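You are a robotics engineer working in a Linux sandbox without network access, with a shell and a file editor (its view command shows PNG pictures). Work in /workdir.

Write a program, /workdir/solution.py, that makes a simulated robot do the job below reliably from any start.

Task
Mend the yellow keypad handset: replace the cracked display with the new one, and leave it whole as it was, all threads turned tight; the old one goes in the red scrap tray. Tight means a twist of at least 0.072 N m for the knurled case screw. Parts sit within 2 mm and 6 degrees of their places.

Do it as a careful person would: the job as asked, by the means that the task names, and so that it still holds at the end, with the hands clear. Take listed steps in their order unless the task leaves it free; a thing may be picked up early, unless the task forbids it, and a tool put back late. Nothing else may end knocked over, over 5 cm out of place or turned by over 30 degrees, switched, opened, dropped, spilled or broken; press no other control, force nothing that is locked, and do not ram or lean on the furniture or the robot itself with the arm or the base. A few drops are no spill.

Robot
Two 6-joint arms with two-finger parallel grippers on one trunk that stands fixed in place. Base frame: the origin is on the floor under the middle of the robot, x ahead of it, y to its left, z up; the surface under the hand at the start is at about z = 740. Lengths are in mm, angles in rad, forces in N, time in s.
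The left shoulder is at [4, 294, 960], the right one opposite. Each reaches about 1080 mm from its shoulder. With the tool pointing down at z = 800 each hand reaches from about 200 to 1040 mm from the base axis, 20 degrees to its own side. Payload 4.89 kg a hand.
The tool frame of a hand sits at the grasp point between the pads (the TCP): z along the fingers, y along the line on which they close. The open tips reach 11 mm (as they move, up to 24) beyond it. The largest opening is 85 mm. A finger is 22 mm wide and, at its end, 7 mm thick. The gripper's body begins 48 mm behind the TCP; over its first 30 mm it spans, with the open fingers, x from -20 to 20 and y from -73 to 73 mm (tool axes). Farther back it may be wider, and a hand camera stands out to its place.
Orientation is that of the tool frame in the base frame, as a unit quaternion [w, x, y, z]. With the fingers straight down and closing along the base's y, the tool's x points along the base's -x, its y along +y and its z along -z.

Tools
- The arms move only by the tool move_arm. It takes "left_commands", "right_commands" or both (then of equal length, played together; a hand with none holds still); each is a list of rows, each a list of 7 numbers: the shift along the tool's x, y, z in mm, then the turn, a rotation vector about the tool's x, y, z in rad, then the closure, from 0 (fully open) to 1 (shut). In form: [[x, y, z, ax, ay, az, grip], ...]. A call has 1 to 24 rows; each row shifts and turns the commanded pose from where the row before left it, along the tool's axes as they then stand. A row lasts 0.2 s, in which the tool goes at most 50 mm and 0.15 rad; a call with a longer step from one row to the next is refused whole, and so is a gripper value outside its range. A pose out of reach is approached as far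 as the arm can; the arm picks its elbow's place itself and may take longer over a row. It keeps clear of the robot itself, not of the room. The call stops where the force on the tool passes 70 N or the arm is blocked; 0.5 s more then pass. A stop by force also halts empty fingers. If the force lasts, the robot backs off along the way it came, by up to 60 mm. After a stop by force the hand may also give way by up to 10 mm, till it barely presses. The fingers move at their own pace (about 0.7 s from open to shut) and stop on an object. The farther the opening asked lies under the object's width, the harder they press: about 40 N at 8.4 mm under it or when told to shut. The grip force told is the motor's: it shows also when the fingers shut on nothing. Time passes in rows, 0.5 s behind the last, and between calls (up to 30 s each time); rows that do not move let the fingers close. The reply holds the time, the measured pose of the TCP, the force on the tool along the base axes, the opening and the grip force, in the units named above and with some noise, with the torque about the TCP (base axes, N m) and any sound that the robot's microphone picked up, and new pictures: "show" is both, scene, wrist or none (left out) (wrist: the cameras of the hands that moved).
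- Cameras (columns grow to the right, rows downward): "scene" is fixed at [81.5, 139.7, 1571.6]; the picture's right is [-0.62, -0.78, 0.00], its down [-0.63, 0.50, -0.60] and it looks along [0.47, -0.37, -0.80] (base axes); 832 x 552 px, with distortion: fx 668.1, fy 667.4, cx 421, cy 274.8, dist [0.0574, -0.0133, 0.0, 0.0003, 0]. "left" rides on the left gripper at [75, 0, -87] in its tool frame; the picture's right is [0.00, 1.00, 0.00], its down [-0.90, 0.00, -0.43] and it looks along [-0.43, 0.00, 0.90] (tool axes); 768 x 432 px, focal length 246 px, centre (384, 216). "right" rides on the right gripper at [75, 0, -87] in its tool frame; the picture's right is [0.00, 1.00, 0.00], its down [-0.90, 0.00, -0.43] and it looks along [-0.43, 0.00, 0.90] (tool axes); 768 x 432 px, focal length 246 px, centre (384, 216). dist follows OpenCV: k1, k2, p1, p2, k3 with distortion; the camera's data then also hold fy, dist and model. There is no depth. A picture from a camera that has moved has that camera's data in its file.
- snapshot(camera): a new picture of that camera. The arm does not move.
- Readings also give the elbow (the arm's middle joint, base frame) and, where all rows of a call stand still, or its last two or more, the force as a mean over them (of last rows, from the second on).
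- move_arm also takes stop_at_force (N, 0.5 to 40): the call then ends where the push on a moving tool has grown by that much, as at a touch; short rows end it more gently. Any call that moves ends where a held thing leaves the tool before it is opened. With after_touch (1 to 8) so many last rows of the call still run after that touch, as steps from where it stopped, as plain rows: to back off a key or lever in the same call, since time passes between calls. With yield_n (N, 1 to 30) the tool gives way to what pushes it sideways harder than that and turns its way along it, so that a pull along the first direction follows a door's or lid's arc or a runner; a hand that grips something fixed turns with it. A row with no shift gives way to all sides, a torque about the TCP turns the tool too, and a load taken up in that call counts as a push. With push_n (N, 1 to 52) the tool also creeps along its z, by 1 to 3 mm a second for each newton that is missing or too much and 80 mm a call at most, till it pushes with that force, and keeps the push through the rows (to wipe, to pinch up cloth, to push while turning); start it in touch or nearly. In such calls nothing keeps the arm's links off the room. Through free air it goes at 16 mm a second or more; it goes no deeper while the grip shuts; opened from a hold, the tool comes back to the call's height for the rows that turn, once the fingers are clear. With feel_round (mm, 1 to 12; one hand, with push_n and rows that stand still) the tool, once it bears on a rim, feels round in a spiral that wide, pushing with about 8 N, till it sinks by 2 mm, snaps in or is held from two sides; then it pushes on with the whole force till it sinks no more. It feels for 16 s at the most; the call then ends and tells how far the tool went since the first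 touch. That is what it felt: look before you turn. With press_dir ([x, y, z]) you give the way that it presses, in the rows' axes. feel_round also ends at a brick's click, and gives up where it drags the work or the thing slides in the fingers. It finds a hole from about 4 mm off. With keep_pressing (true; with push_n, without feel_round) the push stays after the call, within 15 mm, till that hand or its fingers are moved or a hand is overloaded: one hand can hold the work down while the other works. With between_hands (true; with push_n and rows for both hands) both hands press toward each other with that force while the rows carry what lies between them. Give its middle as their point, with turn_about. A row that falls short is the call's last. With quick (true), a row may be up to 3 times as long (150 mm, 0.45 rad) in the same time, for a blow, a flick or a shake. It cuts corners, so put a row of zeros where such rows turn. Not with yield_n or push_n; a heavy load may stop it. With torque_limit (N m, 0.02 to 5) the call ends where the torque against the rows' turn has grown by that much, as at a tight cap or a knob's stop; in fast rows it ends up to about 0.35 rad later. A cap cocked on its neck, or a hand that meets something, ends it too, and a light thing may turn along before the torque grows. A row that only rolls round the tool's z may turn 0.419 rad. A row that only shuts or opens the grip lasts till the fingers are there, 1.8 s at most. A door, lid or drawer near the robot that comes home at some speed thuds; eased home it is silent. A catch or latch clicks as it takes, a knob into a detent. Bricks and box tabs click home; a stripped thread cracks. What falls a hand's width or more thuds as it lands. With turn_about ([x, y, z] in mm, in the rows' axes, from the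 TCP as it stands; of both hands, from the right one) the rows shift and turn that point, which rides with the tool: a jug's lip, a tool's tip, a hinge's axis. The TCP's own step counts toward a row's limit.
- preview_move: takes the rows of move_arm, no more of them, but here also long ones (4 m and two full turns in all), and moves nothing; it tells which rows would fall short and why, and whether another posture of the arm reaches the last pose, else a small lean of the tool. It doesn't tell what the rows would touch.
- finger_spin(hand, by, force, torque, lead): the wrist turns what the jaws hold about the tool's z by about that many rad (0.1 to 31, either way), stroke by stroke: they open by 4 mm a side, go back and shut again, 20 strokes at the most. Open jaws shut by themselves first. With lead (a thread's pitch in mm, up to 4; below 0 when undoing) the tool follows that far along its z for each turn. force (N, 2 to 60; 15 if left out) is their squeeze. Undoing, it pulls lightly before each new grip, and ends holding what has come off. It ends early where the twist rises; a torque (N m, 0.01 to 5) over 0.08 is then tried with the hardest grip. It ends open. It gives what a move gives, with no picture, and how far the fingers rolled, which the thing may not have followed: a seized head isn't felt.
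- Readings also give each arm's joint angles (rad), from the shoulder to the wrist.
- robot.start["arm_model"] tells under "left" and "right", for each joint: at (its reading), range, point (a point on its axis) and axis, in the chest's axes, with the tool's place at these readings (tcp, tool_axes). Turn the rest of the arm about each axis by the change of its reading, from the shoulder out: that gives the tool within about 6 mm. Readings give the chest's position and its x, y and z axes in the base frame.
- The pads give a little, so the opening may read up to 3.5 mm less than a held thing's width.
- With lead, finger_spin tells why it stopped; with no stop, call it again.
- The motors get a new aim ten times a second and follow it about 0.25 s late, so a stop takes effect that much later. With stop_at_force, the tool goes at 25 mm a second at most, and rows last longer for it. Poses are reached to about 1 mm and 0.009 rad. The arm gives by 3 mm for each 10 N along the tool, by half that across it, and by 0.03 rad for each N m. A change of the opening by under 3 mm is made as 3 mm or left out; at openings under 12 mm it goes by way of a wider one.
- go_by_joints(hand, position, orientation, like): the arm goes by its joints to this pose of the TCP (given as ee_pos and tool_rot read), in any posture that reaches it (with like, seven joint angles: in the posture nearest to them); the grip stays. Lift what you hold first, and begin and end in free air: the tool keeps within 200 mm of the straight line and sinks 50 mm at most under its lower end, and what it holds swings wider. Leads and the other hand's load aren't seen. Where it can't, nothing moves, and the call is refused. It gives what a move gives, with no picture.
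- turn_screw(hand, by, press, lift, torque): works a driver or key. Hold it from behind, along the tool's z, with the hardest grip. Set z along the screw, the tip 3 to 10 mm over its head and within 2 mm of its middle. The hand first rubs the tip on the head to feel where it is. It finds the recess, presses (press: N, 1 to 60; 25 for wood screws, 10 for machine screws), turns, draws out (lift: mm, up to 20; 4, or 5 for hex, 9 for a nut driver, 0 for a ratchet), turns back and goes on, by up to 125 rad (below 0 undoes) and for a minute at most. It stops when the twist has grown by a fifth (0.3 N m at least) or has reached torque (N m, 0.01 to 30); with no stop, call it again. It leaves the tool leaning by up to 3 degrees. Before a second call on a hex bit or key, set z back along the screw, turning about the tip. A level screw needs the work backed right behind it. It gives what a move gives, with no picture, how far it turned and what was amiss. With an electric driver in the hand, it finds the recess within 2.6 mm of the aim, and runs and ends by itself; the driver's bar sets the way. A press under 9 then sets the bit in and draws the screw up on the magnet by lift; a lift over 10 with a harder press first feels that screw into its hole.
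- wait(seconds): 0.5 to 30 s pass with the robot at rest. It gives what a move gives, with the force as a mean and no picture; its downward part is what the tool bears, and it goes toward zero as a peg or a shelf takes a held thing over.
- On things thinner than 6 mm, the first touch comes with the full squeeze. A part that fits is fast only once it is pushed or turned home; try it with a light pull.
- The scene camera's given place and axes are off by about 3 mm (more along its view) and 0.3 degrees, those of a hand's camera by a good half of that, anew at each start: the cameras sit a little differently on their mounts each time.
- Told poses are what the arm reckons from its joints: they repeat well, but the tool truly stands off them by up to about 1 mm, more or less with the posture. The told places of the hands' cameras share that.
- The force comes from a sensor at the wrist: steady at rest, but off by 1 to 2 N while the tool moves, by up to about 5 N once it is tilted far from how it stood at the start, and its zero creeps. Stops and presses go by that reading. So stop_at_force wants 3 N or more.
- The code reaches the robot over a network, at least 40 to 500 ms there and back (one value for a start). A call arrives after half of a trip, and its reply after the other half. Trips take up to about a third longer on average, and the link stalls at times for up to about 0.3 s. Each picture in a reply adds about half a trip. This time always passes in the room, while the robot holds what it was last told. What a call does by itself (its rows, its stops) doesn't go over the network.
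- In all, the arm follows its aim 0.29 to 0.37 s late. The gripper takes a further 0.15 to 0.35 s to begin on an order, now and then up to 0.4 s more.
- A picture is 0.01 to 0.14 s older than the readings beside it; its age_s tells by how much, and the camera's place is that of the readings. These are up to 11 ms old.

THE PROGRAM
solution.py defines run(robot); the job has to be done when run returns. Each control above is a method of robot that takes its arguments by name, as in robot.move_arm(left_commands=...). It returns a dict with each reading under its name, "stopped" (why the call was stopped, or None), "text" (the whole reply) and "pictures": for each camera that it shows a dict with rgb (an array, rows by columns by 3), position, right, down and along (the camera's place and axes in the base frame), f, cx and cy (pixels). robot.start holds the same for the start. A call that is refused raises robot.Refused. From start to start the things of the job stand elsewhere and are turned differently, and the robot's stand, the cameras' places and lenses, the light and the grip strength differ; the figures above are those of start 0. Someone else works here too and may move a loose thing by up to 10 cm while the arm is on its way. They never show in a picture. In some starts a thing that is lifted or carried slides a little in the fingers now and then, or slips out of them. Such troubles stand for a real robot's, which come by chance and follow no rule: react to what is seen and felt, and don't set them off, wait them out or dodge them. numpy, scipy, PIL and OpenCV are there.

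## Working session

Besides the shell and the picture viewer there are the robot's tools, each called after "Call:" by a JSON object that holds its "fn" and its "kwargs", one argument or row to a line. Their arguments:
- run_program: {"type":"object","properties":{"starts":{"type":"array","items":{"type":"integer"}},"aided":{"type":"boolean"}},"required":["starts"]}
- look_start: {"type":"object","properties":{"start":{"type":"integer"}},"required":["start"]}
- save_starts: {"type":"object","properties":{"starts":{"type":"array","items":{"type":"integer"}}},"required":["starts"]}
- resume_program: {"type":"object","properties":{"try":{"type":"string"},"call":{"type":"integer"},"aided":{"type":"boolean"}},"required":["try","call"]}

Start 0 reads:
time_s: 0.0
left_ee_pos: [558.4, 51.2, 1056.7]
left_tool_rot: [0.0, 0.0, 1.0, 0.0]
left_force: [-0.2, 0.0, -0.1]
left_ft_torque: [0.01, -0.02, 0.0]
left_width: 85.1
left_finger_force: 0.1
left_joint angles: [0.419, 0.284, 0.0, 1.464, 1.749, 1.571, 0.419]
left_elbow: [166.0, 365.0, 1367.9]
right_ee_pos: [392.9, -399.5, 1089.6]
right_tool_rot: [0.0, 0.0, 1.0, 0.0]
right_force: [0.1, 0.1, 0.7]
right_ft_torque: [-0.01, 0.01, 0.0]
right_width: 85.1
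right_finger_force: 0.1
right_joint angles: [-0.353, -0.454, 0.0, 2.051, 1.597, 1.571, -0.353]
right_elbow: [-112.0, -349.0, 1341.8]
chest position: [-0.0, -0.0, 959.9]
chest axes: [[1.0, 0.0, 0.0], [0.0, 1.0, 0.0], [0.0, 0.0, 1.0]]
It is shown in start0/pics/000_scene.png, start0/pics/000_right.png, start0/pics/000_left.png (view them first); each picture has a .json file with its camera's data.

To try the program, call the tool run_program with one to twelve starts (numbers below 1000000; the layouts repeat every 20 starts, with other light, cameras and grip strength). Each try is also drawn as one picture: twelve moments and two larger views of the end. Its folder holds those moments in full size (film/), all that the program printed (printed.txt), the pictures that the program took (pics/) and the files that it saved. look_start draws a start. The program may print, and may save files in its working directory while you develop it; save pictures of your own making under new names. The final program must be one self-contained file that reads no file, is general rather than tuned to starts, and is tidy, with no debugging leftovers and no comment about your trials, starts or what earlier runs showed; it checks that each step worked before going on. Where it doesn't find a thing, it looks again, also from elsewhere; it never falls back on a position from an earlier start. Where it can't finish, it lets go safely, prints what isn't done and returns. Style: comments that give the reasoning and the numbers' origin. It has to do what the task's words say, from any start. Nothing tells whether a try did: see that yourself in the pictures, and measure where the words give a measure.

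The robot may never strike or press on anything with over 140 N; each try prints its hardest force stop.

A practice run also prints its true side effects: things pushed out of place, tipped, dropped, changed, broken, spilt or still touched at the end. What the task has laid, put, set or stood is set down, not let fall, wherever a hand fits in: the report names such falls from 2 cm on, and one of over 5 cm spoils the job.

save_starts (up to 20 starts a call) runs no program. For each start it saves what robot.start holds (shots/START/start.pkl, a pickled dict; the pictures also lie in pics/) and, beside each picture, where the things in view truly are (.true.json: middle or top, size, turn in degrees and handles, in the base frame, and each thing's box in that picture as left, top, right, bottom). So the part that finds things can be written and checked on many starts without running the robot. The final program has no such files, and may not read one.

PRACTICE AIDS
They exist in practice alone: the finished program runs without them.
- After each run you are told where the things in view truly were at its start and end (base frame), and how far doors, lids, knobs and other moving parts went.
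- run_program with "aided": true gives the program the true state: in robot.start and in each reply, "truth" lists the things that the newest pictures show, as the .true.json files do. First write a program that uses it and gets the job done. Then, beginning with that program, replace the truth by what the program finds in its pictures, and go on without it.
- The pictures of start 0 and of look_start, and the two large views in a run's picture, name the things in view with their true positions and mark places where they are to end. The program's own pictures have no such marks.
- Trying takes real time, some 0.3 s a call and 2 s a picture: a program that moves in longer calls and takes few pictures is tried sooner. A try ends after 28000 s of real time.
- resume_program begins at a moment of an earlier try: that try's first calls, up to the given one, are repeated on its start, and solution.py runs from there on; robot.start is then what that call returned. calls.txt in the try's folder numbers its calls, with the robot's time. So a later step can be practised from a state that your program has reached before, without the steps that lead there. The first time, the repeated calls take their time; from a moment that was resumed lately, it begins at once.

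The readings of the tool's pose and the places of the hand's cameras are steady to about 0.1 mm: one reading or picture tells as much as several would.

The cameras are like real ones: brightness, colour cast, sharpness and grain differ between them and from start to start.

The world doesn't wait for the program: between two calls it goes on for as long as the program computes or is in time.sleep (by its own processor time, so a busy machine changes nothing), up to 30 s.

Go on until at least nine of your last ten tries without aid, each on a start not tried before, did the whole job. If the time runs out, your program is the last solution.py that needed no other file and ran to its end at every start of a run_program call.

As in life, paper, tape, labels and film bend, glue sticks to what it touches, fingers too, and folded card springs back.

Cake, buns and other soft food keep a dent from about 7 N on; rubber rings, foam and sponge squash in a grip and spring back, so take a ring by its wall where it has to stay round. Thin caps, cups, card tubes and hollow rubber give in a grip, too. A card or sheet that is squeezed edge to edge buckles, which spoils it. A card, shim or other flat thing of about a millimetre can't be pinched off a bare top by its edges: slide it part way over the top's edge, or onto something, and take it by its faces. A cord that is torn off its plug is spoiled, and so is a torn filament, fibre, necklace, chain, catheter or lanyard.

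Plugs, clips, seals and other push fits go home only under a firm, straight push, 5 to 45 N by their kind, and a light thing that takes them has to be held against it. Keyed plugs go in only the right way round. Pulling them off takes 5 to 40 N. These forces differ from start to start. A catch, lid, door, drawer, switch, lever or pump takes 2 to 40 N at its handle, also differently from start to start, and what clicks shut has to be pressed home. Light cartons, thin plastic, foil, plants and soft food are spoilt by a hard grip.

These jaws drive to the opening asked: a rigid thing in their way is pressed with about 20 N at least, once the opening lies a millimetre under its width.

```bash
cd /workdir; ls -laR . | head -50; for f in start0/pics/*.json; do echo $f; cat $f; echo; done; nproc; python3 -c "import cv2, scipy, numpy; print(cv2.__version__, scipy.__version__, numpy.__version__)"
```

```text
.:
total 16
drwxr-xr-x  4 agent agent 4096 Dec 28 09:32 .
drwxr-xr-x 22 root  root  4096 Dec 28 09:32 ..
drwxr-xr-x  2 agent agent 4096 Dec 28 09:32 pics
drwxr-xr-x  3 agent agent 4096 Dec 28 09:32 start0

./pics:
total 8
drwxr-xr-x 2 agent agent 4096 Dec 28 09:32 .
drwxr-xr-x 4 agent agent 4096 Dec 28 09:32 ..

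./start0:
total 12
drwxr-xr-x 3 agent agent 4096 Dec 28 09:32 .
drwxr-xr-x 4 agent agent 4096 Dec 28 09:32 ..
drwxr-xr-x 2 agent agent 4096 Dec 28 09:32 pics

./start0/pics:
total 1616
drwxr-xr-x 2 agent agent   4096 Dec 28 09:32 .
drwxr-xr-x 3 agent agent   4096 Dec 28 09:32 ..
-rw-r--r-- 1 agent agent    193 Jan  1  1970 000_left.json
-rw-r--r-- 1 agent agent 535090 Jan  1  1970 000_left.png
-rw-r--r-- 1 agent agent    194 Jan  1  1970 000_right.json
-rw-r--r-- 1 agent agent 388748 Jan  1  1970 000_right.png
-rw-r--r-- 1 agent agent    270 Jan  1  1970 000_scene.json
-rw-r--r-- 1 agent agent 705766 Jan  1  1970 000_scene.png
start0/pics/000_left.json
{"position": [483.5, 52.1, 1144.1], "right": [0.0004, 1.0, -0.0019], "down": [0.9026, 0.0005, 0.4305], "along": [0.4305, -0.0019, -0.9026], "f": 245.5, "cx": 384.0, "cy": 216.0, "age_s": 0.035}
start0/pics/000_right.json
{"position": [317.8, -399.1, 1177.9], "right": [0.0003, 1.0, -0.0009], "down": [0.9027, 0.0002, 0.4304], "along": [0.4304, -0.001, -0.9027], "f": 245.5, "cx": 384.0, "cy": 216.0, "age_s": 0.034}
start0/pics/000_scene.json
{"position": [81.5, 139.7, 1571.6], "right": [-0.6246, -0.7809, 0.0], "down": [-0.6253, 0.5002, -0.599], "along": [0.4678, -0.3742, -0.8007], "f": 668.1, "cx": 421.0, "cy": 274.8, "fy": 667.4, "dist": [0.0574, -0.0133, 0.0, 0.0003, 0], "model": "radial", "age_s": 0.108}
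2
4.12.0 1.16.1 2.3.5
```

View /workdir/start0/pics/000_scene.png

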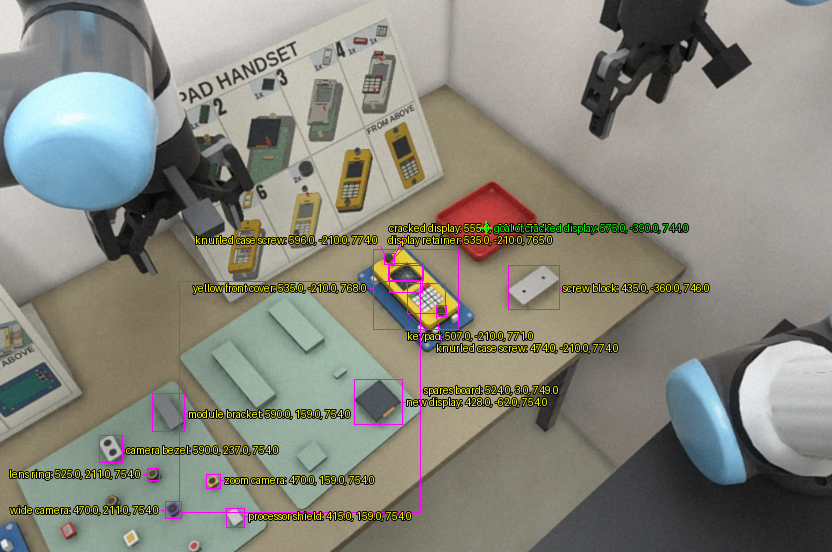

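View /workdir/start0/pics/000_right.png

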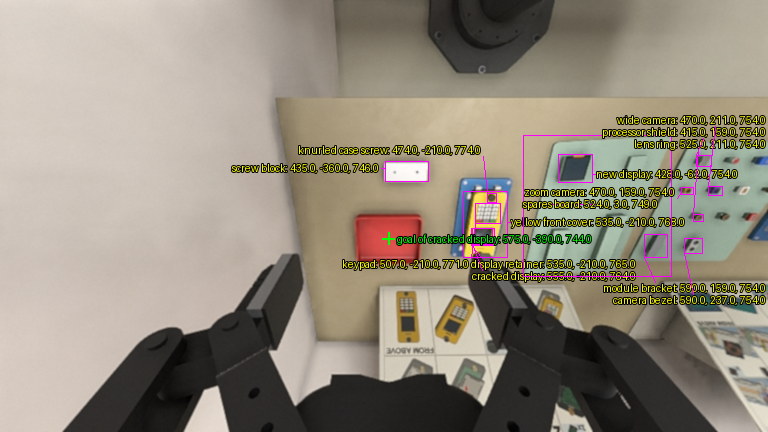

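View /workdir/start0/pics/000_left.png

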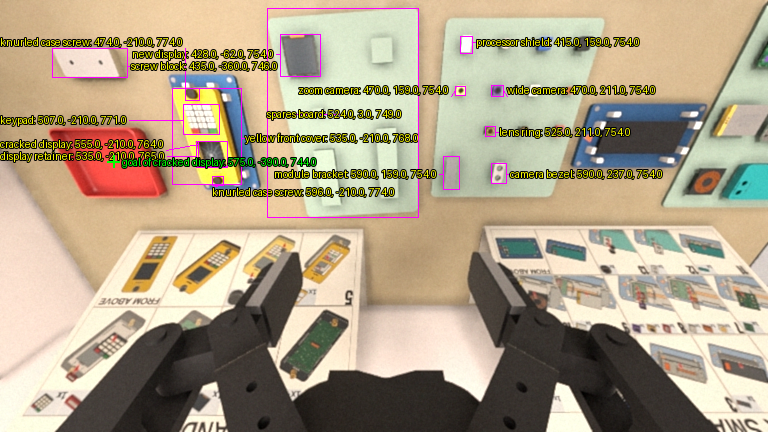

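Call:
{"fn": "save_starts", "kwargs": {
  "starts": [0,1,2,3,4,5,6,7,8,9,10,11,12,13,14,15,16,17,18,19]
}}

```text
shots/0: start.pkl, pics/000_scene.true.json, pics/000_right.true.json, pics/000_left.true.json
shots/1: start.pkl, pics/000_scene.true.json, pics/000_right.true.json, pics/000_left.true.json
shots/2: start.pkl, pics/000_scene.true.json, pics/000_right.true.json, pics/000_left.true.json
shots/3: start.pkl, pics/000_scene.true.json, pics/000_right.true.json, pics/000_left.true.json
shots/4: start.pkl, pics/000_scene.true.json, pics/000_right.true.json, pics/000_left.true.json
shots/5: start.pkl, pics/000_scene.true.json, pics/000_right.true.json, pics/000_left.true.json
shots/6: start.pkl, pics/000_scene.true.json, pics/000_right.true.json, pics/000_left.true.json
shots/7: start.pkl, pics/000_scene.true.json, pics/000_right.true.json, pics/000_left.true.json
shots/8: start.pkl, pics/000_scene.true.json, pics/000_right.true.json, pics/000_left.true.json
shots/9: start.pkl, pics/000_scene.true.json, pics/000_right.true.json, pics/000_left.true.json
shots/10: start.pkl, pics/000_scene.true.json, pics/000_right.true.json, pics/000_left.true.json
shots/11: start.pkl, pics/000_scene.true.json, pics/000_right.true.json, pics/000_left.true.json
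shots/12: start.pkl, pics/000_scene.true.json, pics/000_right.true.json, pics/000_left.true.json
shots/13: start.pkl, pics/000_scene.true.json, pics/000_right.true.json, pics/000_left.true.json
shots/14: start.pkl, pics/000_scene.true.json, pics/000_right.true.json, pics/000_left.true.json
shots/15: start.pkl, pics/000_scene.true.json, pics/000_right.true.json, pics/000_left.true.json
shots/16: start.pkl, pics/000_scene.true.json, pics/000_right.true.json, pics/000_left.true.json
shots/17: start.pkl, pics/000_scene.true.json, pics/000_right.true.json, pics/000_left.true.json
shots/18: start.pkl, pics/000_scene.true.json, pics/000_right.true.json, pics/000_left.true.json
shots/19: start.pkl, pics/000_scene.true.json, pics/000_right.true.json, pics/000_left.true.json
```

```bash
cd /workdir; ls shots/0 shots/0/pics; cat shots/0/pics/000_scene.true.json; echo; python3 -c "
import pickle
d=pickle.load(open('shots/0/start.pkl','rb'))
for k,v in d.items():
    if k=='pictures':
        for c,p in v.items(): print(c,{a:(b if a!='rgb' else b.shape) for a,b in p.items()})
    else: print(k,':',v)
"
```

```text
shots/0:
pics
start.pkl

shots/0/pics:
000_left.json
000_left.png
000_left.true.json
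000_right.json
000_right.png
000_right.true.json
000_scene.json
000_scene.png
000_scene.true.json
{"time_s": 0.0, "things": [{"name": "new display", "centre": [428.0, -62.0, 754.0], "size": [44.0, 46.0, 4.0], "yaw": -87.0, "tilt": 0, "foot_top_z": [752.0, 756.0], "box": [354, 379, 402, 424]}, {"name": "display retainer", "centre": [535.0, -210.0, 765.0], "size": [50.0, 106.0, 6.0], "yaw": -90.0, "tilt": 0, "foot_top_z": [762.0, 768.0], "box": [388, 263, 423, 280]}, {"name": "keypad", "centre": [507.0, -210.0, 771.0], "size": [42.0, 42.0, 7.0], "yaw": -90.0, "tilt": 0, "foot_top_z": [767.0, 774.0], "box": [407, 283, 445, 313]}, {"name": "yellow front cover", "centre": [535.0, -210.0, 768.0], "size": [58.0, 136.0, 11.0], "yaw": -90.0, "tilt": 0, "foot_top_z": [762.0, 773.0], "box": [373, 249, 458, 329]}, {"name": "knurled case screw", "centre": [474.0, -210.0, 774.0], "size": [14.0, 14.0, 13.0], "yaw": -90.0, "tilt": 0, "foot_top_z": [768.0, 781.0], "box": [436, 305, 446, 316]}, {"name": "knurled case screw", "centre": [596.0, -210.0, 774.0], "size": [14.0, 14.0, 13.0], "yaw": -90.0, "tilt": 0, "foot_top_z": [768.0, 781.0], "box": [384, 253, 394, 264]}, {"name": "cracked display", "centre": [555.0, -210.0, 764.0], "size": [44.0, 46.0, 4.0], "yaw": -90.0, "tilt": 0, "foot_top_z": [762.0, 766.0], "box": [389, 265, 422, 292]}, {"name": "red scrap tray", "top": [575.0, -390.0, 744.0], "size": [120.0, 100.0], "yaw": -90.0}, {"name": "spares board", "centre": [524.0, 3.0, 749.0], "size": [200.0, 290.0, 19.0], "yaw": -87.0, "tilt": 0, "foot_top_z": [740.0, 759.0], "box": [179, 281, 420, 512]}, {"name": "module bracket", "centre": [590.0, 159.0, 754.0], "size": [18.0, 53.0, 5.0], "yaw": -90.0, "tilt": 0, "foot_top_z": [752.0, 757.0], "box": [152, 393, 184, 431]}, {"name": "zoom camera",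 "centre": [470.0, 159.0, 754.0], "size": [12.0, 11.0, 5.0], "yaw": -90.0, "tilt": 0, "foot_top_z": [752.0, 757.0], "box": [206, 474, 220, 488]}, {"name": "lens ring", "centre": [525.0, 211.0, 754.0], "size": [14.0, 14.0, 4.0], "yaw": -90.0, "tilt": 0, "foot_top_z": [752.0, 756.0], "box": [147, 468, 159, 480]}, {"name": "screw block", "centre": [435.0, -360.0, 746.0], "size": [76.0, 34.0, 12.0], "yaw": -90.0, "tilt": 0, "foot_top_z": [740.0, 752.0], "box": [508, 265, 559, 309]}, {"name": "processor shield", "centre": [415.0, 159.0, 754.0], "size": [12.0, 18.0, 5.0], "yaw": -90.0, "tilt": 0, "foot_top_z": [752.0, 757.0], "box": [226, 508, 244, 527]}, {"name": "wide camera", "centre": [470.0, 211.0, 754.0], "size": [12.0, 14.0, 5.0], "yaw": -90.0, "tilt": 0, "foot_top_z": [752.0, 757.0], "box": [165, 501, 181, 518]}, {"name": "camera bezel", "centre": [590.0, 237.0, 754.0], "size": [17.0, 33.0, 4.0], "yaw": -90.0, "tilt": 0, "foot_top_z": [752.0, 756.0], "box": [99, 435, 122, 462]}]}
stopped : None
text : time_s: 0.0
left_ee_pos: [558.4, 51.2, 1056.7]
left_tool_rot: [0.0, 0.0, 1.0, 0.0]
left_force: [-0.2, 0.0, -0.1]
left_ft_torque: [0.01, -0.02, 0.0]
left_width: 85.1
left_finger_force: 0.1
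left_joint angles: [0.419, 0.284, 0.0, 1.464, 1.749, 1.571, 0.419]
left_elbow: [166.0, 365.0, 1367.9]
right_ee_pos: [392.9, -399.5, 1089.6]
right_tool_rot: [0.0, 0.0, 1.0, 0.0]
right_force: [0.1, 0.1, 0.7]
right_ft_torque: [-0.01, 0.01, 0.0]
right_width: 85.1
right_finger_force: 0.1
right_joint angles: [-0.353, -0.454, 0.0, 2.051, 1.597, 1.571, -0.353]
right_elbow: [-112.0, -349.0, 1341.8]
chest position: [-0.0, -0.0, 959.9]
chest axes: [[1.0, 0.0, 0.0], [0.0, 1.0, 0.0], [0.0, 0.0, 1.0]]
time_s : 0.0
left_ee_pos : [558.4, 51.2, 1056.7]
left_tool_rot : [0.0, 0.0, 1.0, 0.0]
left_force : [-0.2, 0.0, -0.1]
left_ft_torque : [0.01, -0.02, 0.0]
left_width : 85.1
left_finger_force : 0.1
left_joint angles : [0.419, 0.284, 0.0, 1.464, 1.749, 1.571, 0.419]
left_elbow : [166.0, 365.0, 1367.9]
right_ee_pos : [392.9, -399.5, 1089.6]
right_tool_rot : [0.0, 0.0, 1.0, 0.0]
right_force : [0.1, 0.1, 0.7]
right_ft_torque : [-0.01, 0.01, 0.0]
right_width : 85.1
right_finger_force : 0.1
right_joint angles : [-0.353, -0.454, 0.0, 2.051, 1.597, 1.571, -0.353]
right_elbow : [-112.0, -349.0, 1341.8]
chest position : [-0.0, -0.0, 959.9]
chest axes : [[1.0, 0.0, 0.0], [0.0, 1.0, 0.0], [0.0, 0.0, 1.0]]
scene {'position': array([  81.5,  139.7, 1571.6]), 'right': array([-0.6246, -0.7809,  0.    ]), 'down': array([-0.6253,  0.5002, -0.599 ]), 'along': array([ 0.4678, -0.3742, -0.8007]), 'f': 668.1, 'cx': 421.0, 'cy': 274.8, 'fy': 667.4, 'dist': array([ 0.0574, -0.0133,  0.    ,  0.0003,  0.    ]), 'model': 'radial', 'age_s': 0.108, 'rgb': (552, 832, 3)}
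right {'position': array([ 317.8, -399.1, 1177.9]), 'right': array([ 3.e-04,  1.e+00, -9.e-04]), 'down': array([9.027e-01, 2.000e-04, 4.304e-01]), 'along': array([ 0.4304, -0.001 , -0.9027]), 'f': 245.5, 'cx': 384.0, 'cy': 216.0, 'age_s': 0.034, 'rgb': (432, 768, 3)}
left {'position': array([ 483.5,   52.1, 1144.1]), 'right': array([ 4.0e-04,  1.0e+00, -1.9e-03]), 'down': array([9.026e-01, 5.000e-04, 4.305e-01]), 'along': array([ 0.4305, -0.0019, -0.9026]), 'f': 245.5, 'cx': 384.0, 'cy': 216.0, 'age_s': 0.035, 'rgb': (432, 768, 3)}
arm_model : {'left': {'at': [0.4187, 0.28431, 0.00017, 1.46381, 1.74899, 1.57045, 0.41836], 'range': [[-2.96706, 2.96706], [-1.65806, 1.95477], [0.0, 0.0], [0.03491, 2.86234], [-1.15192, 4.76475], [-2.96706, 2.96706], [-3.05433, 3.05433]], 'point': [[60.0, 420.0, 0.0], [3.9, 293.9, 0.0], [3.9, 293.9, 0.0], [166.1, 365.1, 407.9], [518.6, 208.3, 338.7], [467.0, 92.3, 338.7], [558.4, 51.5, 238.8]], 'axis': [[0.0, 0.0, -1.0], [0.4065, 0.9136, 0.0], [0.0, 0.0, 0.0], [0.4065, 0.9136, 0.0], [-0.4065, -0.9136, 0.0], [0.9136, -0.4065, 0.0008], [-0.0006, 0.0006, 1.0]], 'slides': [False, False, False, False, False, False, False], 'tcp': [558.5, 51.4, 96.8], 'tool_axes': [[-1.0, 0.0002, -0.0006], [0.0002, 1.0, -0.0006], [0.0006, -0.0006, -1.0]]}, 'right': {'at': [-0.35203, -0.45379, 0.0, 2.05041, 1.59645, 1.57027, -0.35238], 'range': [[-2.96706, 2.96706], [-1.65806, 1.95477], [0.0, 0.0], [0.03491, 2.86234], [-1.15192, 4.76475], [-2.96706, 2.96706], [-3.05433, 3.05433]], 'point': [[60.0, -420.0, 0.0], [107.6, -290.5, 0.0], [107.6, -290.5, 0.0], [-112.5, -349.2, 382.0], [255.4, -484.3, 371.9], [299.2, -365.1, 371.9], [393.0, -399.5, 271.8]], 'axis': [[0.0, 0.0, 1.0], [0.3449, 0.9386, 0.0], [0.0, 0.0, 0.0], [0.3449, 0.9386, 0.0], [-0.3449, -0.9386, 0.0], [-0.9386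, 0.3449, 0.0002], [0.0, 0.0005, -1.0]], 'slides': [False, False, False, False, False, False, False], 'tcp': [393.0, -399.5, 129.8], 'tool_axes': [[-1.0, -0.0003, 0.0], [-0.0003, 1.0, 0.0005], [0.0, 0.0005, -1.0]]}}
```

```bash
cd /workdir; python3 -c "
import json,pickle
for s in range(20):
    d=pickle.load(open(f'shots/{s}/start.pkl','rb'))
    T={}
    for c in ['scene','left','right']:
        for t in json.load(open(f'shots/{s}/pics/000_{c}.true.json'))['things']:
            T[(t['name'],tuple(t.get('centre',t.get('top'))))]=t
    print('==',s,d['left_ee_pos'],d['right_ee_pos'],d['pictures']['scene']['position'],d['pictures']['left']['f'],d['pictures']['right']['f'])
    for (n,c),t in sorted(T.items()):
        if n in ('new display','display retainer','keypad','yellow front cover','knurled case screw','cracked display','red scrap tray','spares board','screw block'):
            print('   ',n,c,t['size'],t['yaw'])
    print('   other:',sorted(set(n for n,c in T)-set(('new display','display retainer','keypad','yellow front cover','knurled case screw','cracked display','red scrap tray','spares board','screw block'))))
"
python3 -c "
from PIL import Image
for k in range(0,20,6):
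    ims=[Image.open(f'shots/{s}/pics/000_scene.png') for s in range(k,min(k+6,20))]
    W=Image.new('RGB',(832*2,552*3))
    for i,im in enumerate(ims): W.paste(im,((i%2)*832,(i//2)*552))
    W.save(f'/tmp/m{k}.png')
"
```

```text
== 0 [558.4, 51.2, 1056.7] [392.9, -399.5, 1089.6] [  81.5  139.7 1571.6] 245.5 245.5
    cracked display (555.0, -210.0, 764.0) [44.0, 46.0, 4.0] -90.0
    display retainer (535.0, -210.0, 765.0) [50.0, 106.0, 6.0] -90.0
    keypad (507.0, -210.0, 771.0) [42.0, 42.0, 7.0] -90.0
    knurled case screw (474.0, -210.0, 774.0) [14.0, 14.0, 13.0] -90.0
    knurled case screw (596.0, -210.0, 774.0) [14.0, 14.0, 13.0] -90.0
    new display (428.0, -62.0, 754.0) [44.0, 46.0, 4.0] -87.0
    red scrap tray (575.0, -390.0, 744.0) [120.0, 100.0] -90.0
    screw block (435.0, -360.0, 746.0) [76.0, 34.0, 12.0] -90.0
    spares board (524.0, 3.0, 749.0) [200.0, 290.0, 19.0] -87.0
    yellow front cover (535.0, -210.0, 768.0) [58.0, 136.0, 11.0] -90.0
   other: ['camera bezel', 'lens ring', 'module bracket', 'processor shield', 'wide camera', 'zoom camera']
== 1 [559.4, 36.0, 1076.3] [489.3, -468.3, 1073.3] [ 341.5  737.8 1554.6] 245.5 245.5
    cracked display (755.0, -260.0, 764.0) [44.0, 46.0, 4.0] -90.0
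    display retainer (735.0, -260.0, 765.0) [50.0, 106.0, 6.0] -90.0
    keypad (707.0, -260.0, 771.0) [42.0, 42.0, 7.0] -90.0
    knurled case screw (674.0, -260.0, 774.0) [14.0, 14.0, 13.0] -90.0
    knurled case screw (796.0, -260.0, 774.0) [14.0, 14.0, 13.0] -90.0
    new display (600.0, -132.0, 754.0) [44.0, 46.0, 4.0] -94.0
    red scrap tray (775.0, -440.0, 744.0) [120.0, 100.0] -90.0
    screw block (635.0, -410.0, 746.0) [76.0, 34.0, 12.0] -90.0
    spares board (704.0, -79.0, 749.0) [200.0, 290.0, 19.0] -94.0
    yellow front cover (735.0, -260.0, 768.0) [58.0, 136.0, 11.0] -90.0
   other: ['charging port module', 'lens ring', 'processor shield', 'vibration motor', 'wide camera', 'zoom camera']
== 2 [560.0, -25.1, 1081.4] [464.1, -381.6, 1072.2] [ 411.  -174.1 1711.1] 245.5 245.5
    cracked display (705.0, -260.0, 764.0) [44.0, 46.0, 4.0] -90.0
    display retainer (685.0, -260.0, 765.0) [50.0, 106.0, 6.0] -90.0
    keypad (657.0, -260.0, 771.0) [42.0, 42.0, 7.0] -90.0
    knurled case screw (624.0, -260.0, 774.0) [14.0, 14.0, 13.0] -90.0
    knurled case screw (746.0, -260.0, 774.0) [14.0, 14.0, 13.0] -90.0
    new display (560.0, -123.0, 754.0) [44.0, 46.0, 4.0] -88.0
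    red scrap tray (725.0, -440.0, 744.0) [120.0, 100.0] -90.0
    screw block (585.0, -410.0, 746.0) [76.0, 34.0, 12.0] -90.0
    spares board (658.0, -59.0, 749.0) [200.0, 290.0, 19.0] -88.0
    yellow front cover (685.0, -260.0, 768.0) [58.0, 136.0, 11.0] -90.0
   other: ['lens ring', 'module bracket', 'processor shield', 'vibration motor', 'wide camera', 'zoom camera']
== 3 [560.1, -2.5, 1001.4] [382.0, -410.1, 1053.9] [ 338.3 -217.2 1723.3] 245.5 245.5
    cracked display (655.0, -210.0, 764.0) [44.0, 46.0, 4.0] -90.0
    display retainer (635.0, -210.0, 765.0) [50.0, 106.0, 6.0] -90.0
    keypad (607.0, -210.0, 771.0) [42.0, 42.0, 7.0] -90.0
    knurled case screw (574.0, -210.0, 774.0) [14.0, 14.0, 13.0] -90.0
    knurled case screw (696.0, -210.0, 774.0) [14.0, 14.0, 13.0] -90.0
    new display (506.0, -93.0, 754.0) [44.0, 46.0, 4.0] -80.0
    red scrap tray (675.0, -390.0, 744.0) [120.0, 100.0] -90.0
    spares board (593.0, -16.0, 749.0) [200.0, 290.0, 19.0] -80.0
    yellow front cover (635.0, -210.0, 768.0) [58.0, 136.0, 11.0] -90.0
   other: ['handset body', 'lens ring', 'module bracket', 'processor shield', 'vibration motor', 'wide camera', 'zoom camera']
== 4 [556.6, 65.5, 1053.3] [499.0, -410.2, 1007.9] [ 359.4  516.5 1320.8] 245.5 245.5
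    cracked display (655.0, -210.0, 764.0) [44.0, 46.0, 4.0] -90.0
    display retainer (635.0, -210.0, 765.0) [50.0, 106.0, 6.0] -90.0
    keypad (607.0, -210.0, 771.0) [42.0, 42.0, 7.0] -90.0
    knurled case screw (574.0, -210.0, 774.0) [14.0, 14.0, 13.0] -90.0
    knurled case screw (696.0, -210.0, 774.0) [14.0, 14.0, 13.0] -90.0
    new display (496.0, -48.0, 754.0) [44.0, 46.0, 4.0] -97.0
    red scrap tray (675.0, -390.0, 744.0) [120.0, 100.0] -90.0
    red scrap tray (675.0, -390.0, 751.0) [130.0, 110.0, 22.0] -90.0
    screw block (535.0, -360.0, 746.0) [76.0, 34.0, 12.0] -90.0
    spares board (603.0, -1.0, 749.0) [200.0, 290.0, 19.0] -97.0
    yellow front cover (635.0, -210.0, 768.0) [58.0, 136.0, 11.0] -90.0
   other: ['lens ring', 'processor shield', 'vibration motor', 'wide camera', 'zoom camera']
== 5 [560.2, -17.7, 1068.3] [428.9, -361.6, 1092.3] [ 254.7 -243.2 1714.4] 245.5 245.5
    cracked display (655.0, -210.0, 764.0) [44.0, 46.0, 4.0] -90.0
    display retainer (635.0, -210.0, 765.0) [50.0, 106.0, 6.0] -90.0
    keypad (607.0, -210.0, 771.0) [42.0, 42.0, 7.0] -90.0
    knurled case screw (574.0, -210.0, 774.0) [14.0, 14.0, 13.0] -90.0
    knurled case screw (696.0, -210.0, 774.0) [14.0, 14.0, 13.0] -90.0
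    new display (484.0, -98.0, 754.0) [44.0, 46.0, 4.0] -90.0
    red scrap tray (675.0, -390.0, 744.0) [120.0, 100.0] -90.0
    screw block (535.0, -360.0, 746.0) [76.0, 34.0, 12.0] -90.0
    spares board (584.0, -38.0, 749.0) [200.0, 290.0, 19.0] -90.0
    yellow front cover (635.0, -210.0, 768.0) [58.0, 136.0, 11.0] -90.0
   other: ['handset body', 'module bracket', 'processor shield', 'vibration motor', 'wide camera', 'zoom camera']
== 6 [474.4, 7.6, 1097.6] [526.2, -559.8, 996.8] [ 363.7  453.8 1330.2] 245.5 245.5
    cracked display (655.0, -310.0, 764.0) [44.0, 46.0, 4.0] -90.0
    display retainer (635.0, -310.0, 765.0) [50.0, 106.0, 6.0] -90.0
    keypad (607.0, -310.0, 771.0) [42.0, 42.0, 7.0] -90.0
    knurled case screw (574.0, -310.0, 774.0) [14.0, 14.0, 13.0] -90.0
    knurled case screw (696.0, -310.0, 774.0) [14.0, 14.0, 13.0] -90.0
    new display (491.0, -154.0, 754.0) [44.0, 46.0, 4.0] -95.0
    red scrap tray (675.0, -490.0, 744.0) [120.0, 100.0] -90.0
    red scrap tray (675.0, -490.0, 751.0) [130.0, 110.0, 22.0] -90.0
    screw block (535.0, -460.0, 746.0) [76.0, 34.0, 12.0] -90.0
    yellow front cover (635.0, -310.0, 768.0) [58.0, 136.0, 11.0] -90.0
   other: ['charging port module', 'handset body', 'processor shield', 'vibration motor', 'wide camera', 'zoom camera']
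== 7 [560.1, -19.6, 1014.0] [432.6, -444.1, 1005.6] [ 523.2  387.2 1404.4] 245.5 245.5
    cracked display (755.0, -260.0, 764.0) [44.0, 46.0, 4.0] -90.0
    display retainer (735.0, -260.0, 765.0) [50.0, 106.0, 6.0] -90.0
    keypad (707.0, -260.0, 771.0) [42.0, 42.0, 7.0] -90.0
    knurled case screw (674.0, -260.0, 774.0) [14.0, 14.0, 13.0] -90.0
    knurled case screw (796.0, -260.0, 774.0) [14.0, 14.0, 13.0] -90.0
    new display (613.0, -116.0, 754.0) [44.0, 46.0, 4.0] -85.0
    red scrap tray (775.0, -440.0, 744.0) [120.0, 100.0] -90.0
    screw block (635.0, -410.0, 746.0) [76.0, 34.0, 12.0] -90.0
    spares board (708.0, -47.0, 749.0) [200.0, 290.0, 19.0] -85.0
    yellow front cover (735.0, -260.0, 768.0) [58.0, 136.0, 11.0] -90.0
   other: ['charging port module', 'lens ring', 'processor shield', 'vibration motor', 'wide camera', 'zoom camera']
== 8 [560.3, 6.0, 1014.1] [488.4, -396.9, 1013.8] [ 124.8 -138.8 2004.4] 245.5 245.5
    cracked display (705.0, -210.0, 764.0) [44.0, 46.0, 4.0] -90.0
    display retainer (685.0, -210.0, 765.0) [50.0, 106.0, 6.0] -90.0
    keypad (657.0, -210.0, 771.0) [42.0, 42.0, 7.0] -90.0
    knurled case screw (624.0, -210.0, 774.0) [14.0, 14.0, 13.0] -90.0
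    knurled case screw (746.0, -210.0, 774.0) [14.0, 14.0, 13.0] -90.0
    new display (537.0, -51.0, 754.0) [44.0, 46.0, 4.0] -90.0
    red scrap tray (725.0, -390.0, 744.0) [120.0, 100.0] -90.0
    screw block (585.0, -360.0, 746.0) [76.0, 34.0, 12.0] -90.0
    spares board (636.0, 9.0, 749.0) [200.0, 290.0, 19.0] -90.0
    yellow front cover (685.0, -210.0, 768.0) [58.0, 136.0, 11.0] -90.0
   other: ['lens ring', 'module bracket', 'processor shield', 'vibration motor', 'wide camera', 'zoom camera']
== 9 [559.5, 34.6, 1037.3] [483.4, -410.6, 1026.4] [ 170.6 -139.  2044. ] 245.5 245.5
    cracked display (655.0, -210.0, 764.0) [44.0, 46.0, 4.0] -90.0
    display retainer (635.0, -210.0, 765.0) [50.0, 106.0, 6.0] -90.0
    keypad (607.0, -210.0, 771.0) [42.0, 42.0, 7.0] -90.0
    knurled case screw (574.0, -210.0, 774.0) [14.0, 14.0, 13.0] -90.0
    knurled case screw (696.0, -210.0, 774.0) [14.0, 14.0, 13.0] -90.0
    new display (489.0, -104.0, 754.0) [44.0, 46.0, 4.0] -94.0
    red scrap tray (675.0, -390.0, 744.0) [120.0, 100.0] -90.0
    screw block (535.0, -360.0, 746.0) [76.0, 34.0, 12.0] -90.0
    spares board (593.0, -51.0, 749.0) [200.0, 290.0, 19.0] -94.0
    yellow front cover (635.0, -210.0, 768.0) [58.0, 136.0, 11.0] -90.0
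   other: ['lens ring', 'module bracket', 'processor shield', 'vibration motor', 'wide camera', 'zoom camera']
== 10 [559.6, 30.3, 1078.0] [357.3, -432.0, 1087.9] [ 233.  -143.8 2068.3] 245.5 245.5
    cracked display (655.0, -260.0, 764.0) [44.0, 46.0, 4.0] -90.0
    display retainer (635.0, -260.0, 765.0) [50.0, 106.0, 6.0] -90.0
    keypad (607.0, -260.0, 771.0) [42.0, 42.0, 7.0] -90.0
    knurled case screw (574.0, -260.0, 774.0) [14.0, 14.0, 13.0] -90.0
    knurled case screw (696.0, -260.0, 774.0) [14.0, 14.0, 13.0] -90.0
    new display (500.0, -164.0, 754.0) [44.0, 46.0, 4.0] -87.0
    red scrap tray (675.0, -440.0, 744.0) [120.0, 100.0] -90.0
    spares board (597.0, -99.0, 749.0) [200.0, 290.0, 19.0] -87.0
    yellow front cover (635.0, -260.0, 768.0) [58.0, 136.0, 11.0] -90.0
   other: ['lens ring', 'module bracket', 'processor shield', 'sim holder', 'vibration motor', 'wide camera', 'zoom camera']
== 11 [554.6, 79.1, 1010.0] [394.8, -398.4, 1020.4] [  20.8  409.4 1835.1] 245.5 245.5
    cracked display (655.0, -210.0, 764.0) [44.0, 46.0, 4.0] -90.0
    display retainer (635.0, -210.0, 765.0) [50.0, 106.0, 6.0] -90.0
    keypad (607.0, -210.0, 771.0) [42.0, 42.0, 7.0] -90.0
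    knurled case screw (574.0, -210.0, 774.0) [14.0, 14.0, 13.0] -90.0
    knurled case screw (696.0, -210.0, 774.0) [14.0, 14.0, 13.0] -90.0
    new display (491.0, -106.0, 754.0) [44.0, 46.0, 4.0] -93.0
    red scrap tray (675.0, -390.0, 744.0) [120.0, 100.0] -90.0
    screw block (535.0, -360.0, 746.0) [76.0, 34.0, 12.0] -90.0
    spares board (593.0, -50.0, 749.0) [200.0, 290.0, 19.0] -93.0
    yellow front cover (635.0, -210.0, 768.0) [58.0, 136.0, 11.0] -90.0
   other: ['lens ring', 'module bracket', 'processor shield', 'vibration motor', 'wide camera', 'zoom camera']
== 12 [557.9, 48.5, 1055.4] [391.9, -400.9, 1072.6] [ 158.2   19.2 2046.7] 245.5 245.5
    cracked display (555.0, -210.0, 764.0) [44.0, 46.0, 4.0] -90.0
    display retainer (535.0, -210.0, 765.0) [50.0, 106.0, 6.0] -90.0
    keypad (507.0, -210.0, 771.0) [42.0, 42.0, 7.0] -90.0
    knurled case screw (474.0, -210.0, 774.0) [14.0, 14.0, 13.0] -90.0
    knurled case screw (596.0, -210.0, 774.0) [14.0, 14.0, 13.0] -90.0
    new display (397.0, -70.0, 754.0) [44.0, 46.0, 4.0] -103.0
    red scrap tray (575.0, -390.0, 744.0) [120.0, 100.0] -90.0
    screw block (435.0, -360.0, 746.0) [76.0, 34.0, 12.0] -90.0
    spares board (508.0, -35.0, 749.0) [200.0, 290.0, 19.0] -103.0
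    yellow front cover (535.0, -210.0, 768.0) [58.0, 136.0, 11.0] -90.0
   other: ['camera bezel', 'lens ring', 'module bracket', 'processor shield', 'wide camera', 'zoom camera']
== 13 [560.5, 19.3, 1029.8] [432.5, -356.7, 991.9] [-410.7 1330.4 1950.4] 245.5 245.5
    cracked display (655.0, -210.0, 764.0) [44.0, 46.0, 4.0] -90.0
    display retainer (635.0, -210.0, 765.0) [50.0, 106.0, 6.0] -90.0
    keypad (607.0, -210.0, 771.0) [42.0, 42.0, 7.0] -90.0
    knurled case screw (574.0, -210.0, 774.0) [14.0, 14.0, 13.0] -90.0
    knurled case screw (696.0, -210.0, 774.0) [14.0, 14.0, 13.0] -90.0
    new display (485.0, -80.0, 754.0) [44.0, 46.0, 4.0] -92.0
    red scrap tray (675.0, -390.0, 744.0) [120.0, 100.0] -90.0
    screw block (535.0, -360.0, 746.0) [76.0, 34.0, 12.0] -90.0
    spares board (587.0, -23.0, 749.0) [200.0, 290.0, 19.0] -92.0
    yellow front cover (635.0, -210.0, 768.0) [58.0, 136.0, 11.0] -90.0
   other: ['lens ring', 'module bracket', 'processor shield', 'vibration motor', 'wide camera', 'zoom camera']
== 14 [554.7, 79.4, 1031.6] [437.1, -351.6, 1040.7] [ 511.8  -88.4 1738.5] 245.5 245.5
    cracked display (755.0, -210.0, 764.0) [44.0, 46.0, 4.0] -90.0
    display retainer (735.0, -210.0, 765.0) [50.0, 106.0, 6.0] -90.0
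    keypad (707.0, -210.0, 771.0) [42.0, 42.0, 7.0] -90.0
    knurled case screw (674.0, -210.0, 774.0) [14.0, 14.0, 13.0] -90.0
    knurled case screw (796.0, -210.0, 774.0) [14.0, 14.0, 13.0] -90.0
    new display (611.0, -93.0, 754.0) [44.0, 46.0, 4.0] -95.0
    red scrap tray (775.0, -390.0, 744.0) [120.0, 100.0] -90.0
    screw block (635.0, -360.0, 746.0) [76.0, 34.0, 12.0] -90.0
    yellow front cover (735.0, -210.0, 768.0) [58.0, 136.0, 11.0] -90.0
   other: ['charging port module', 'lens ring', 'processor shield', 'sim holder', 'vibration motor', 'wide camera', 'zoom camera']
== 15 [559.9, 25.6, 1048.6] [441.0, -345.7, 1067.6] [ 173.4  184.3 1498.5] 245.5 245.5
    cracked display (705.0, -210.0, 764.0) [44.0, 46.0, 4.0] -90.0
    display retainer (685.0, -210.0, 765.0) [50.0, 106.0, 6.0] -90.0
    keypad (657.0, -210.0, 771.0) [42.0, 42.0, 7.0] -90.0
    knurled case screw (624.0, -210.0, 774.0) [14.0, 14.0, 13.0] -90.0
    knurled case screw (746.0, -210.0, 774.0) [14.0, 14.0, 13.0] -90.0
    new display (573.0, -112.0, 754.0) [44.0, 46.0, 4.0] -78.0
    red scrap tray (725.0, -390.0, 744.0) [120.0, 100.0] -90.0
    screw block (585.0, -360.0, 746.0) [76.0, 34.0, 12.0] -90.0
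    spares board (658.0, -32.0, 749.0) [200.0, 290.0, 19.0] -78.0
    yellow front cover (685.0, -210.0, 768.0) [58.0, 136.0, 11.0] -90.0
   other: ['lens ring', 'module bracket', 'processor shield', 'vibration motor', 'wide camera', 'zoom camera']
== 16 [558.6, -47.9, 1042.3] [372.5, -418.7, 995.7] [   9.6  -77.2 1978.6] 245.5 245.5
    cracked display (555.0, -210.0, 764.0) [44.0, 46.0, 4.0] -90.0
    display retainer (535.0, -210.0, 765.0) [50.0, 106.0, 6.0] -90.0
    keypad (507.0, -210.0, 771.0) [42.0, 42.0, 7.0] -90.0
    knurled case screw (474.0, -210.0, 774.0) [14.0, 14.0, 13.0] -90.0
    knurled case screw (596.0, -210.0, 774.0) [14.0, 14.0, 13.0] -90.0
    new display (428.0, -109.0, 754.0) [44.0, 46.0, 4.0] -82.0
    red scrap tray (575.0, -390.0, 744.0) [120.0, 100.0] -90.0
    red scrap tray (575.0, -390.0, 751.0) [130.0, 110.0, 22.0] -90.0
    screw block (435.0, -360.0, 746.0) [76.0, 34.0, 12.0] -90.0
    spares board (518.0, -35.0, 749.0) [200.0, 290.0, 19.0] -82.0
    yellow front cover (535.0, -210.0, 768.0) [58.0, 136.0, 11.0] -90.0
   other: ['handset body', 'module bracket', 'processor shield', 'repair leaflet', 'zoom camera']
== 17 [559.8, 39.5, 1081.4] [454.4, -405.7, 1033.7] [ 230.9  230.1 1550.4] 245.5 245.5
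    cracked display (655.0, -210.0, 764.0) [44.0, 46.0, 4.0] -90.0
    display retainer (635.0, -210.0, 765.0) [50.0, 106.0, 6.0] -90.0
    keypad (607.0, -210.0, 771.0) [42.0, 42.0, 7.0] -90.0
    knurled case screw (574.0, -210.0, 774.0) [14.0, 14.0, 13.0] -90.0
    knurled case screw (696.0, -210.0, 774.0) [14.0, 14.0, 13.0] -90.0
    new display (514.0, -108.0, 754.0) [44.0, 46.0, 4.0] -78.0
    red scrap tray (675.0, -390.0, 744.0) [120.0, 100.0] -90.0
    red scrap tray (675.0, -390.0, 751.0) [130.0, 110.0, 22.0] -90.0
    screw block (535.0, -360.0, 746.0) [76.0, 34.0, 12.0] -90.0
    spares board (599.0, -29.0, 749.0) [200.0, 290.0, 19.0] -78.0
    yellow front cover (635.0, -210.0, 768.0) [58.0, 136.0, 11.0] -90.0
   other: ['module bracket', 'processor shield', 'vibration motor', 'wide camera', 'zoom camera']
== 18 [559.2, 38.9, 1026.3] [507.9, -384.8, 1016.3] [ 362.3    7.1 1686.4] 245.5 245.5
    cracked display (655.0, -210.0, 764.0) [44.0, 46.0, 4.0] -90.0
    display retainer (635.0, -210.0, 765.0) [50.0, 106.0, 6.0] -90.0
    keypad (607.0, -210.0, 771.0) [42.0, 42.0, 7.0] -90.0
    knurled case screw (574.0, -210.0, 774.0) [14.0, 14.0, 13.0] -90.0
    knurled case screw (696.0, -210.0, 774.0) [14.0, 14.0, 13.0] -90.0
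    new display (525.0, -96.0, 754.0) [44.0, 46.0, 4.0] -81.0
    red scrap tray (675.0, -390.0, 744.0) [120.0, 100.0] -90.0
    red scrap tray (675.0, -390.0, 751.0) [130.0, 110.0, 22.0] -90.0
    screw block (535.0, -360.0, 746.0) [76.0, 34.0, 12.0] -90.0
    spares board (614.0, -21.0, 749.0) [200.0, 290.0, 19.0] -81.0
    yellow front cover (635.0, -210.0, 768.0) [58.0, 136.0, 11.0] -90.0
   other: ['module bracket', 'processor shield', 'vibration motor', 'wide camera', 'zoom camera']
== 19 [646.3, 12.2, 1012.2] [389.8, -403.4, 1074.9] [ 302.6 -110.9 2059.5] 245.5 245.5
    cracked display (705.0, -260.0, 764.0) [44.0, 46.0, 4.0] -90.0
    display retainer (685.0, -260.0, 765.0) [50.0, 106.0, 6.0] -90.0
    keypad (657.0, -260.0, 771.0) [42.0, 42.0, 7.0] -90.0
    knurled case screw (624.0, -260.0, 774.0) [14.0, 14.0, 13.0] -90.0
    knurled case screw (746.0, -260.0, 774.0) [14.0, 14.0, 13.0] -90.0
    new display (551.0, -115.0, 754.0) [44.0, 46.0, 4.0] -92.0
    red scrap tray (725.0, -440.0, 744.0) [120.0, 100.0] -90.0
    spares board (653.0, -58.0, 749.0) [200.0, 290.0, 19.0] -92.0
    yellow front cover (685.0, -260.0, 768.0) [58.0, 136.0, 11.0] -90.0
   other: ['lens ring', 'module bracket', 'module parts board', 'processor shield', 'vibration motor', 'wide camera', 'zoom camera']
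```

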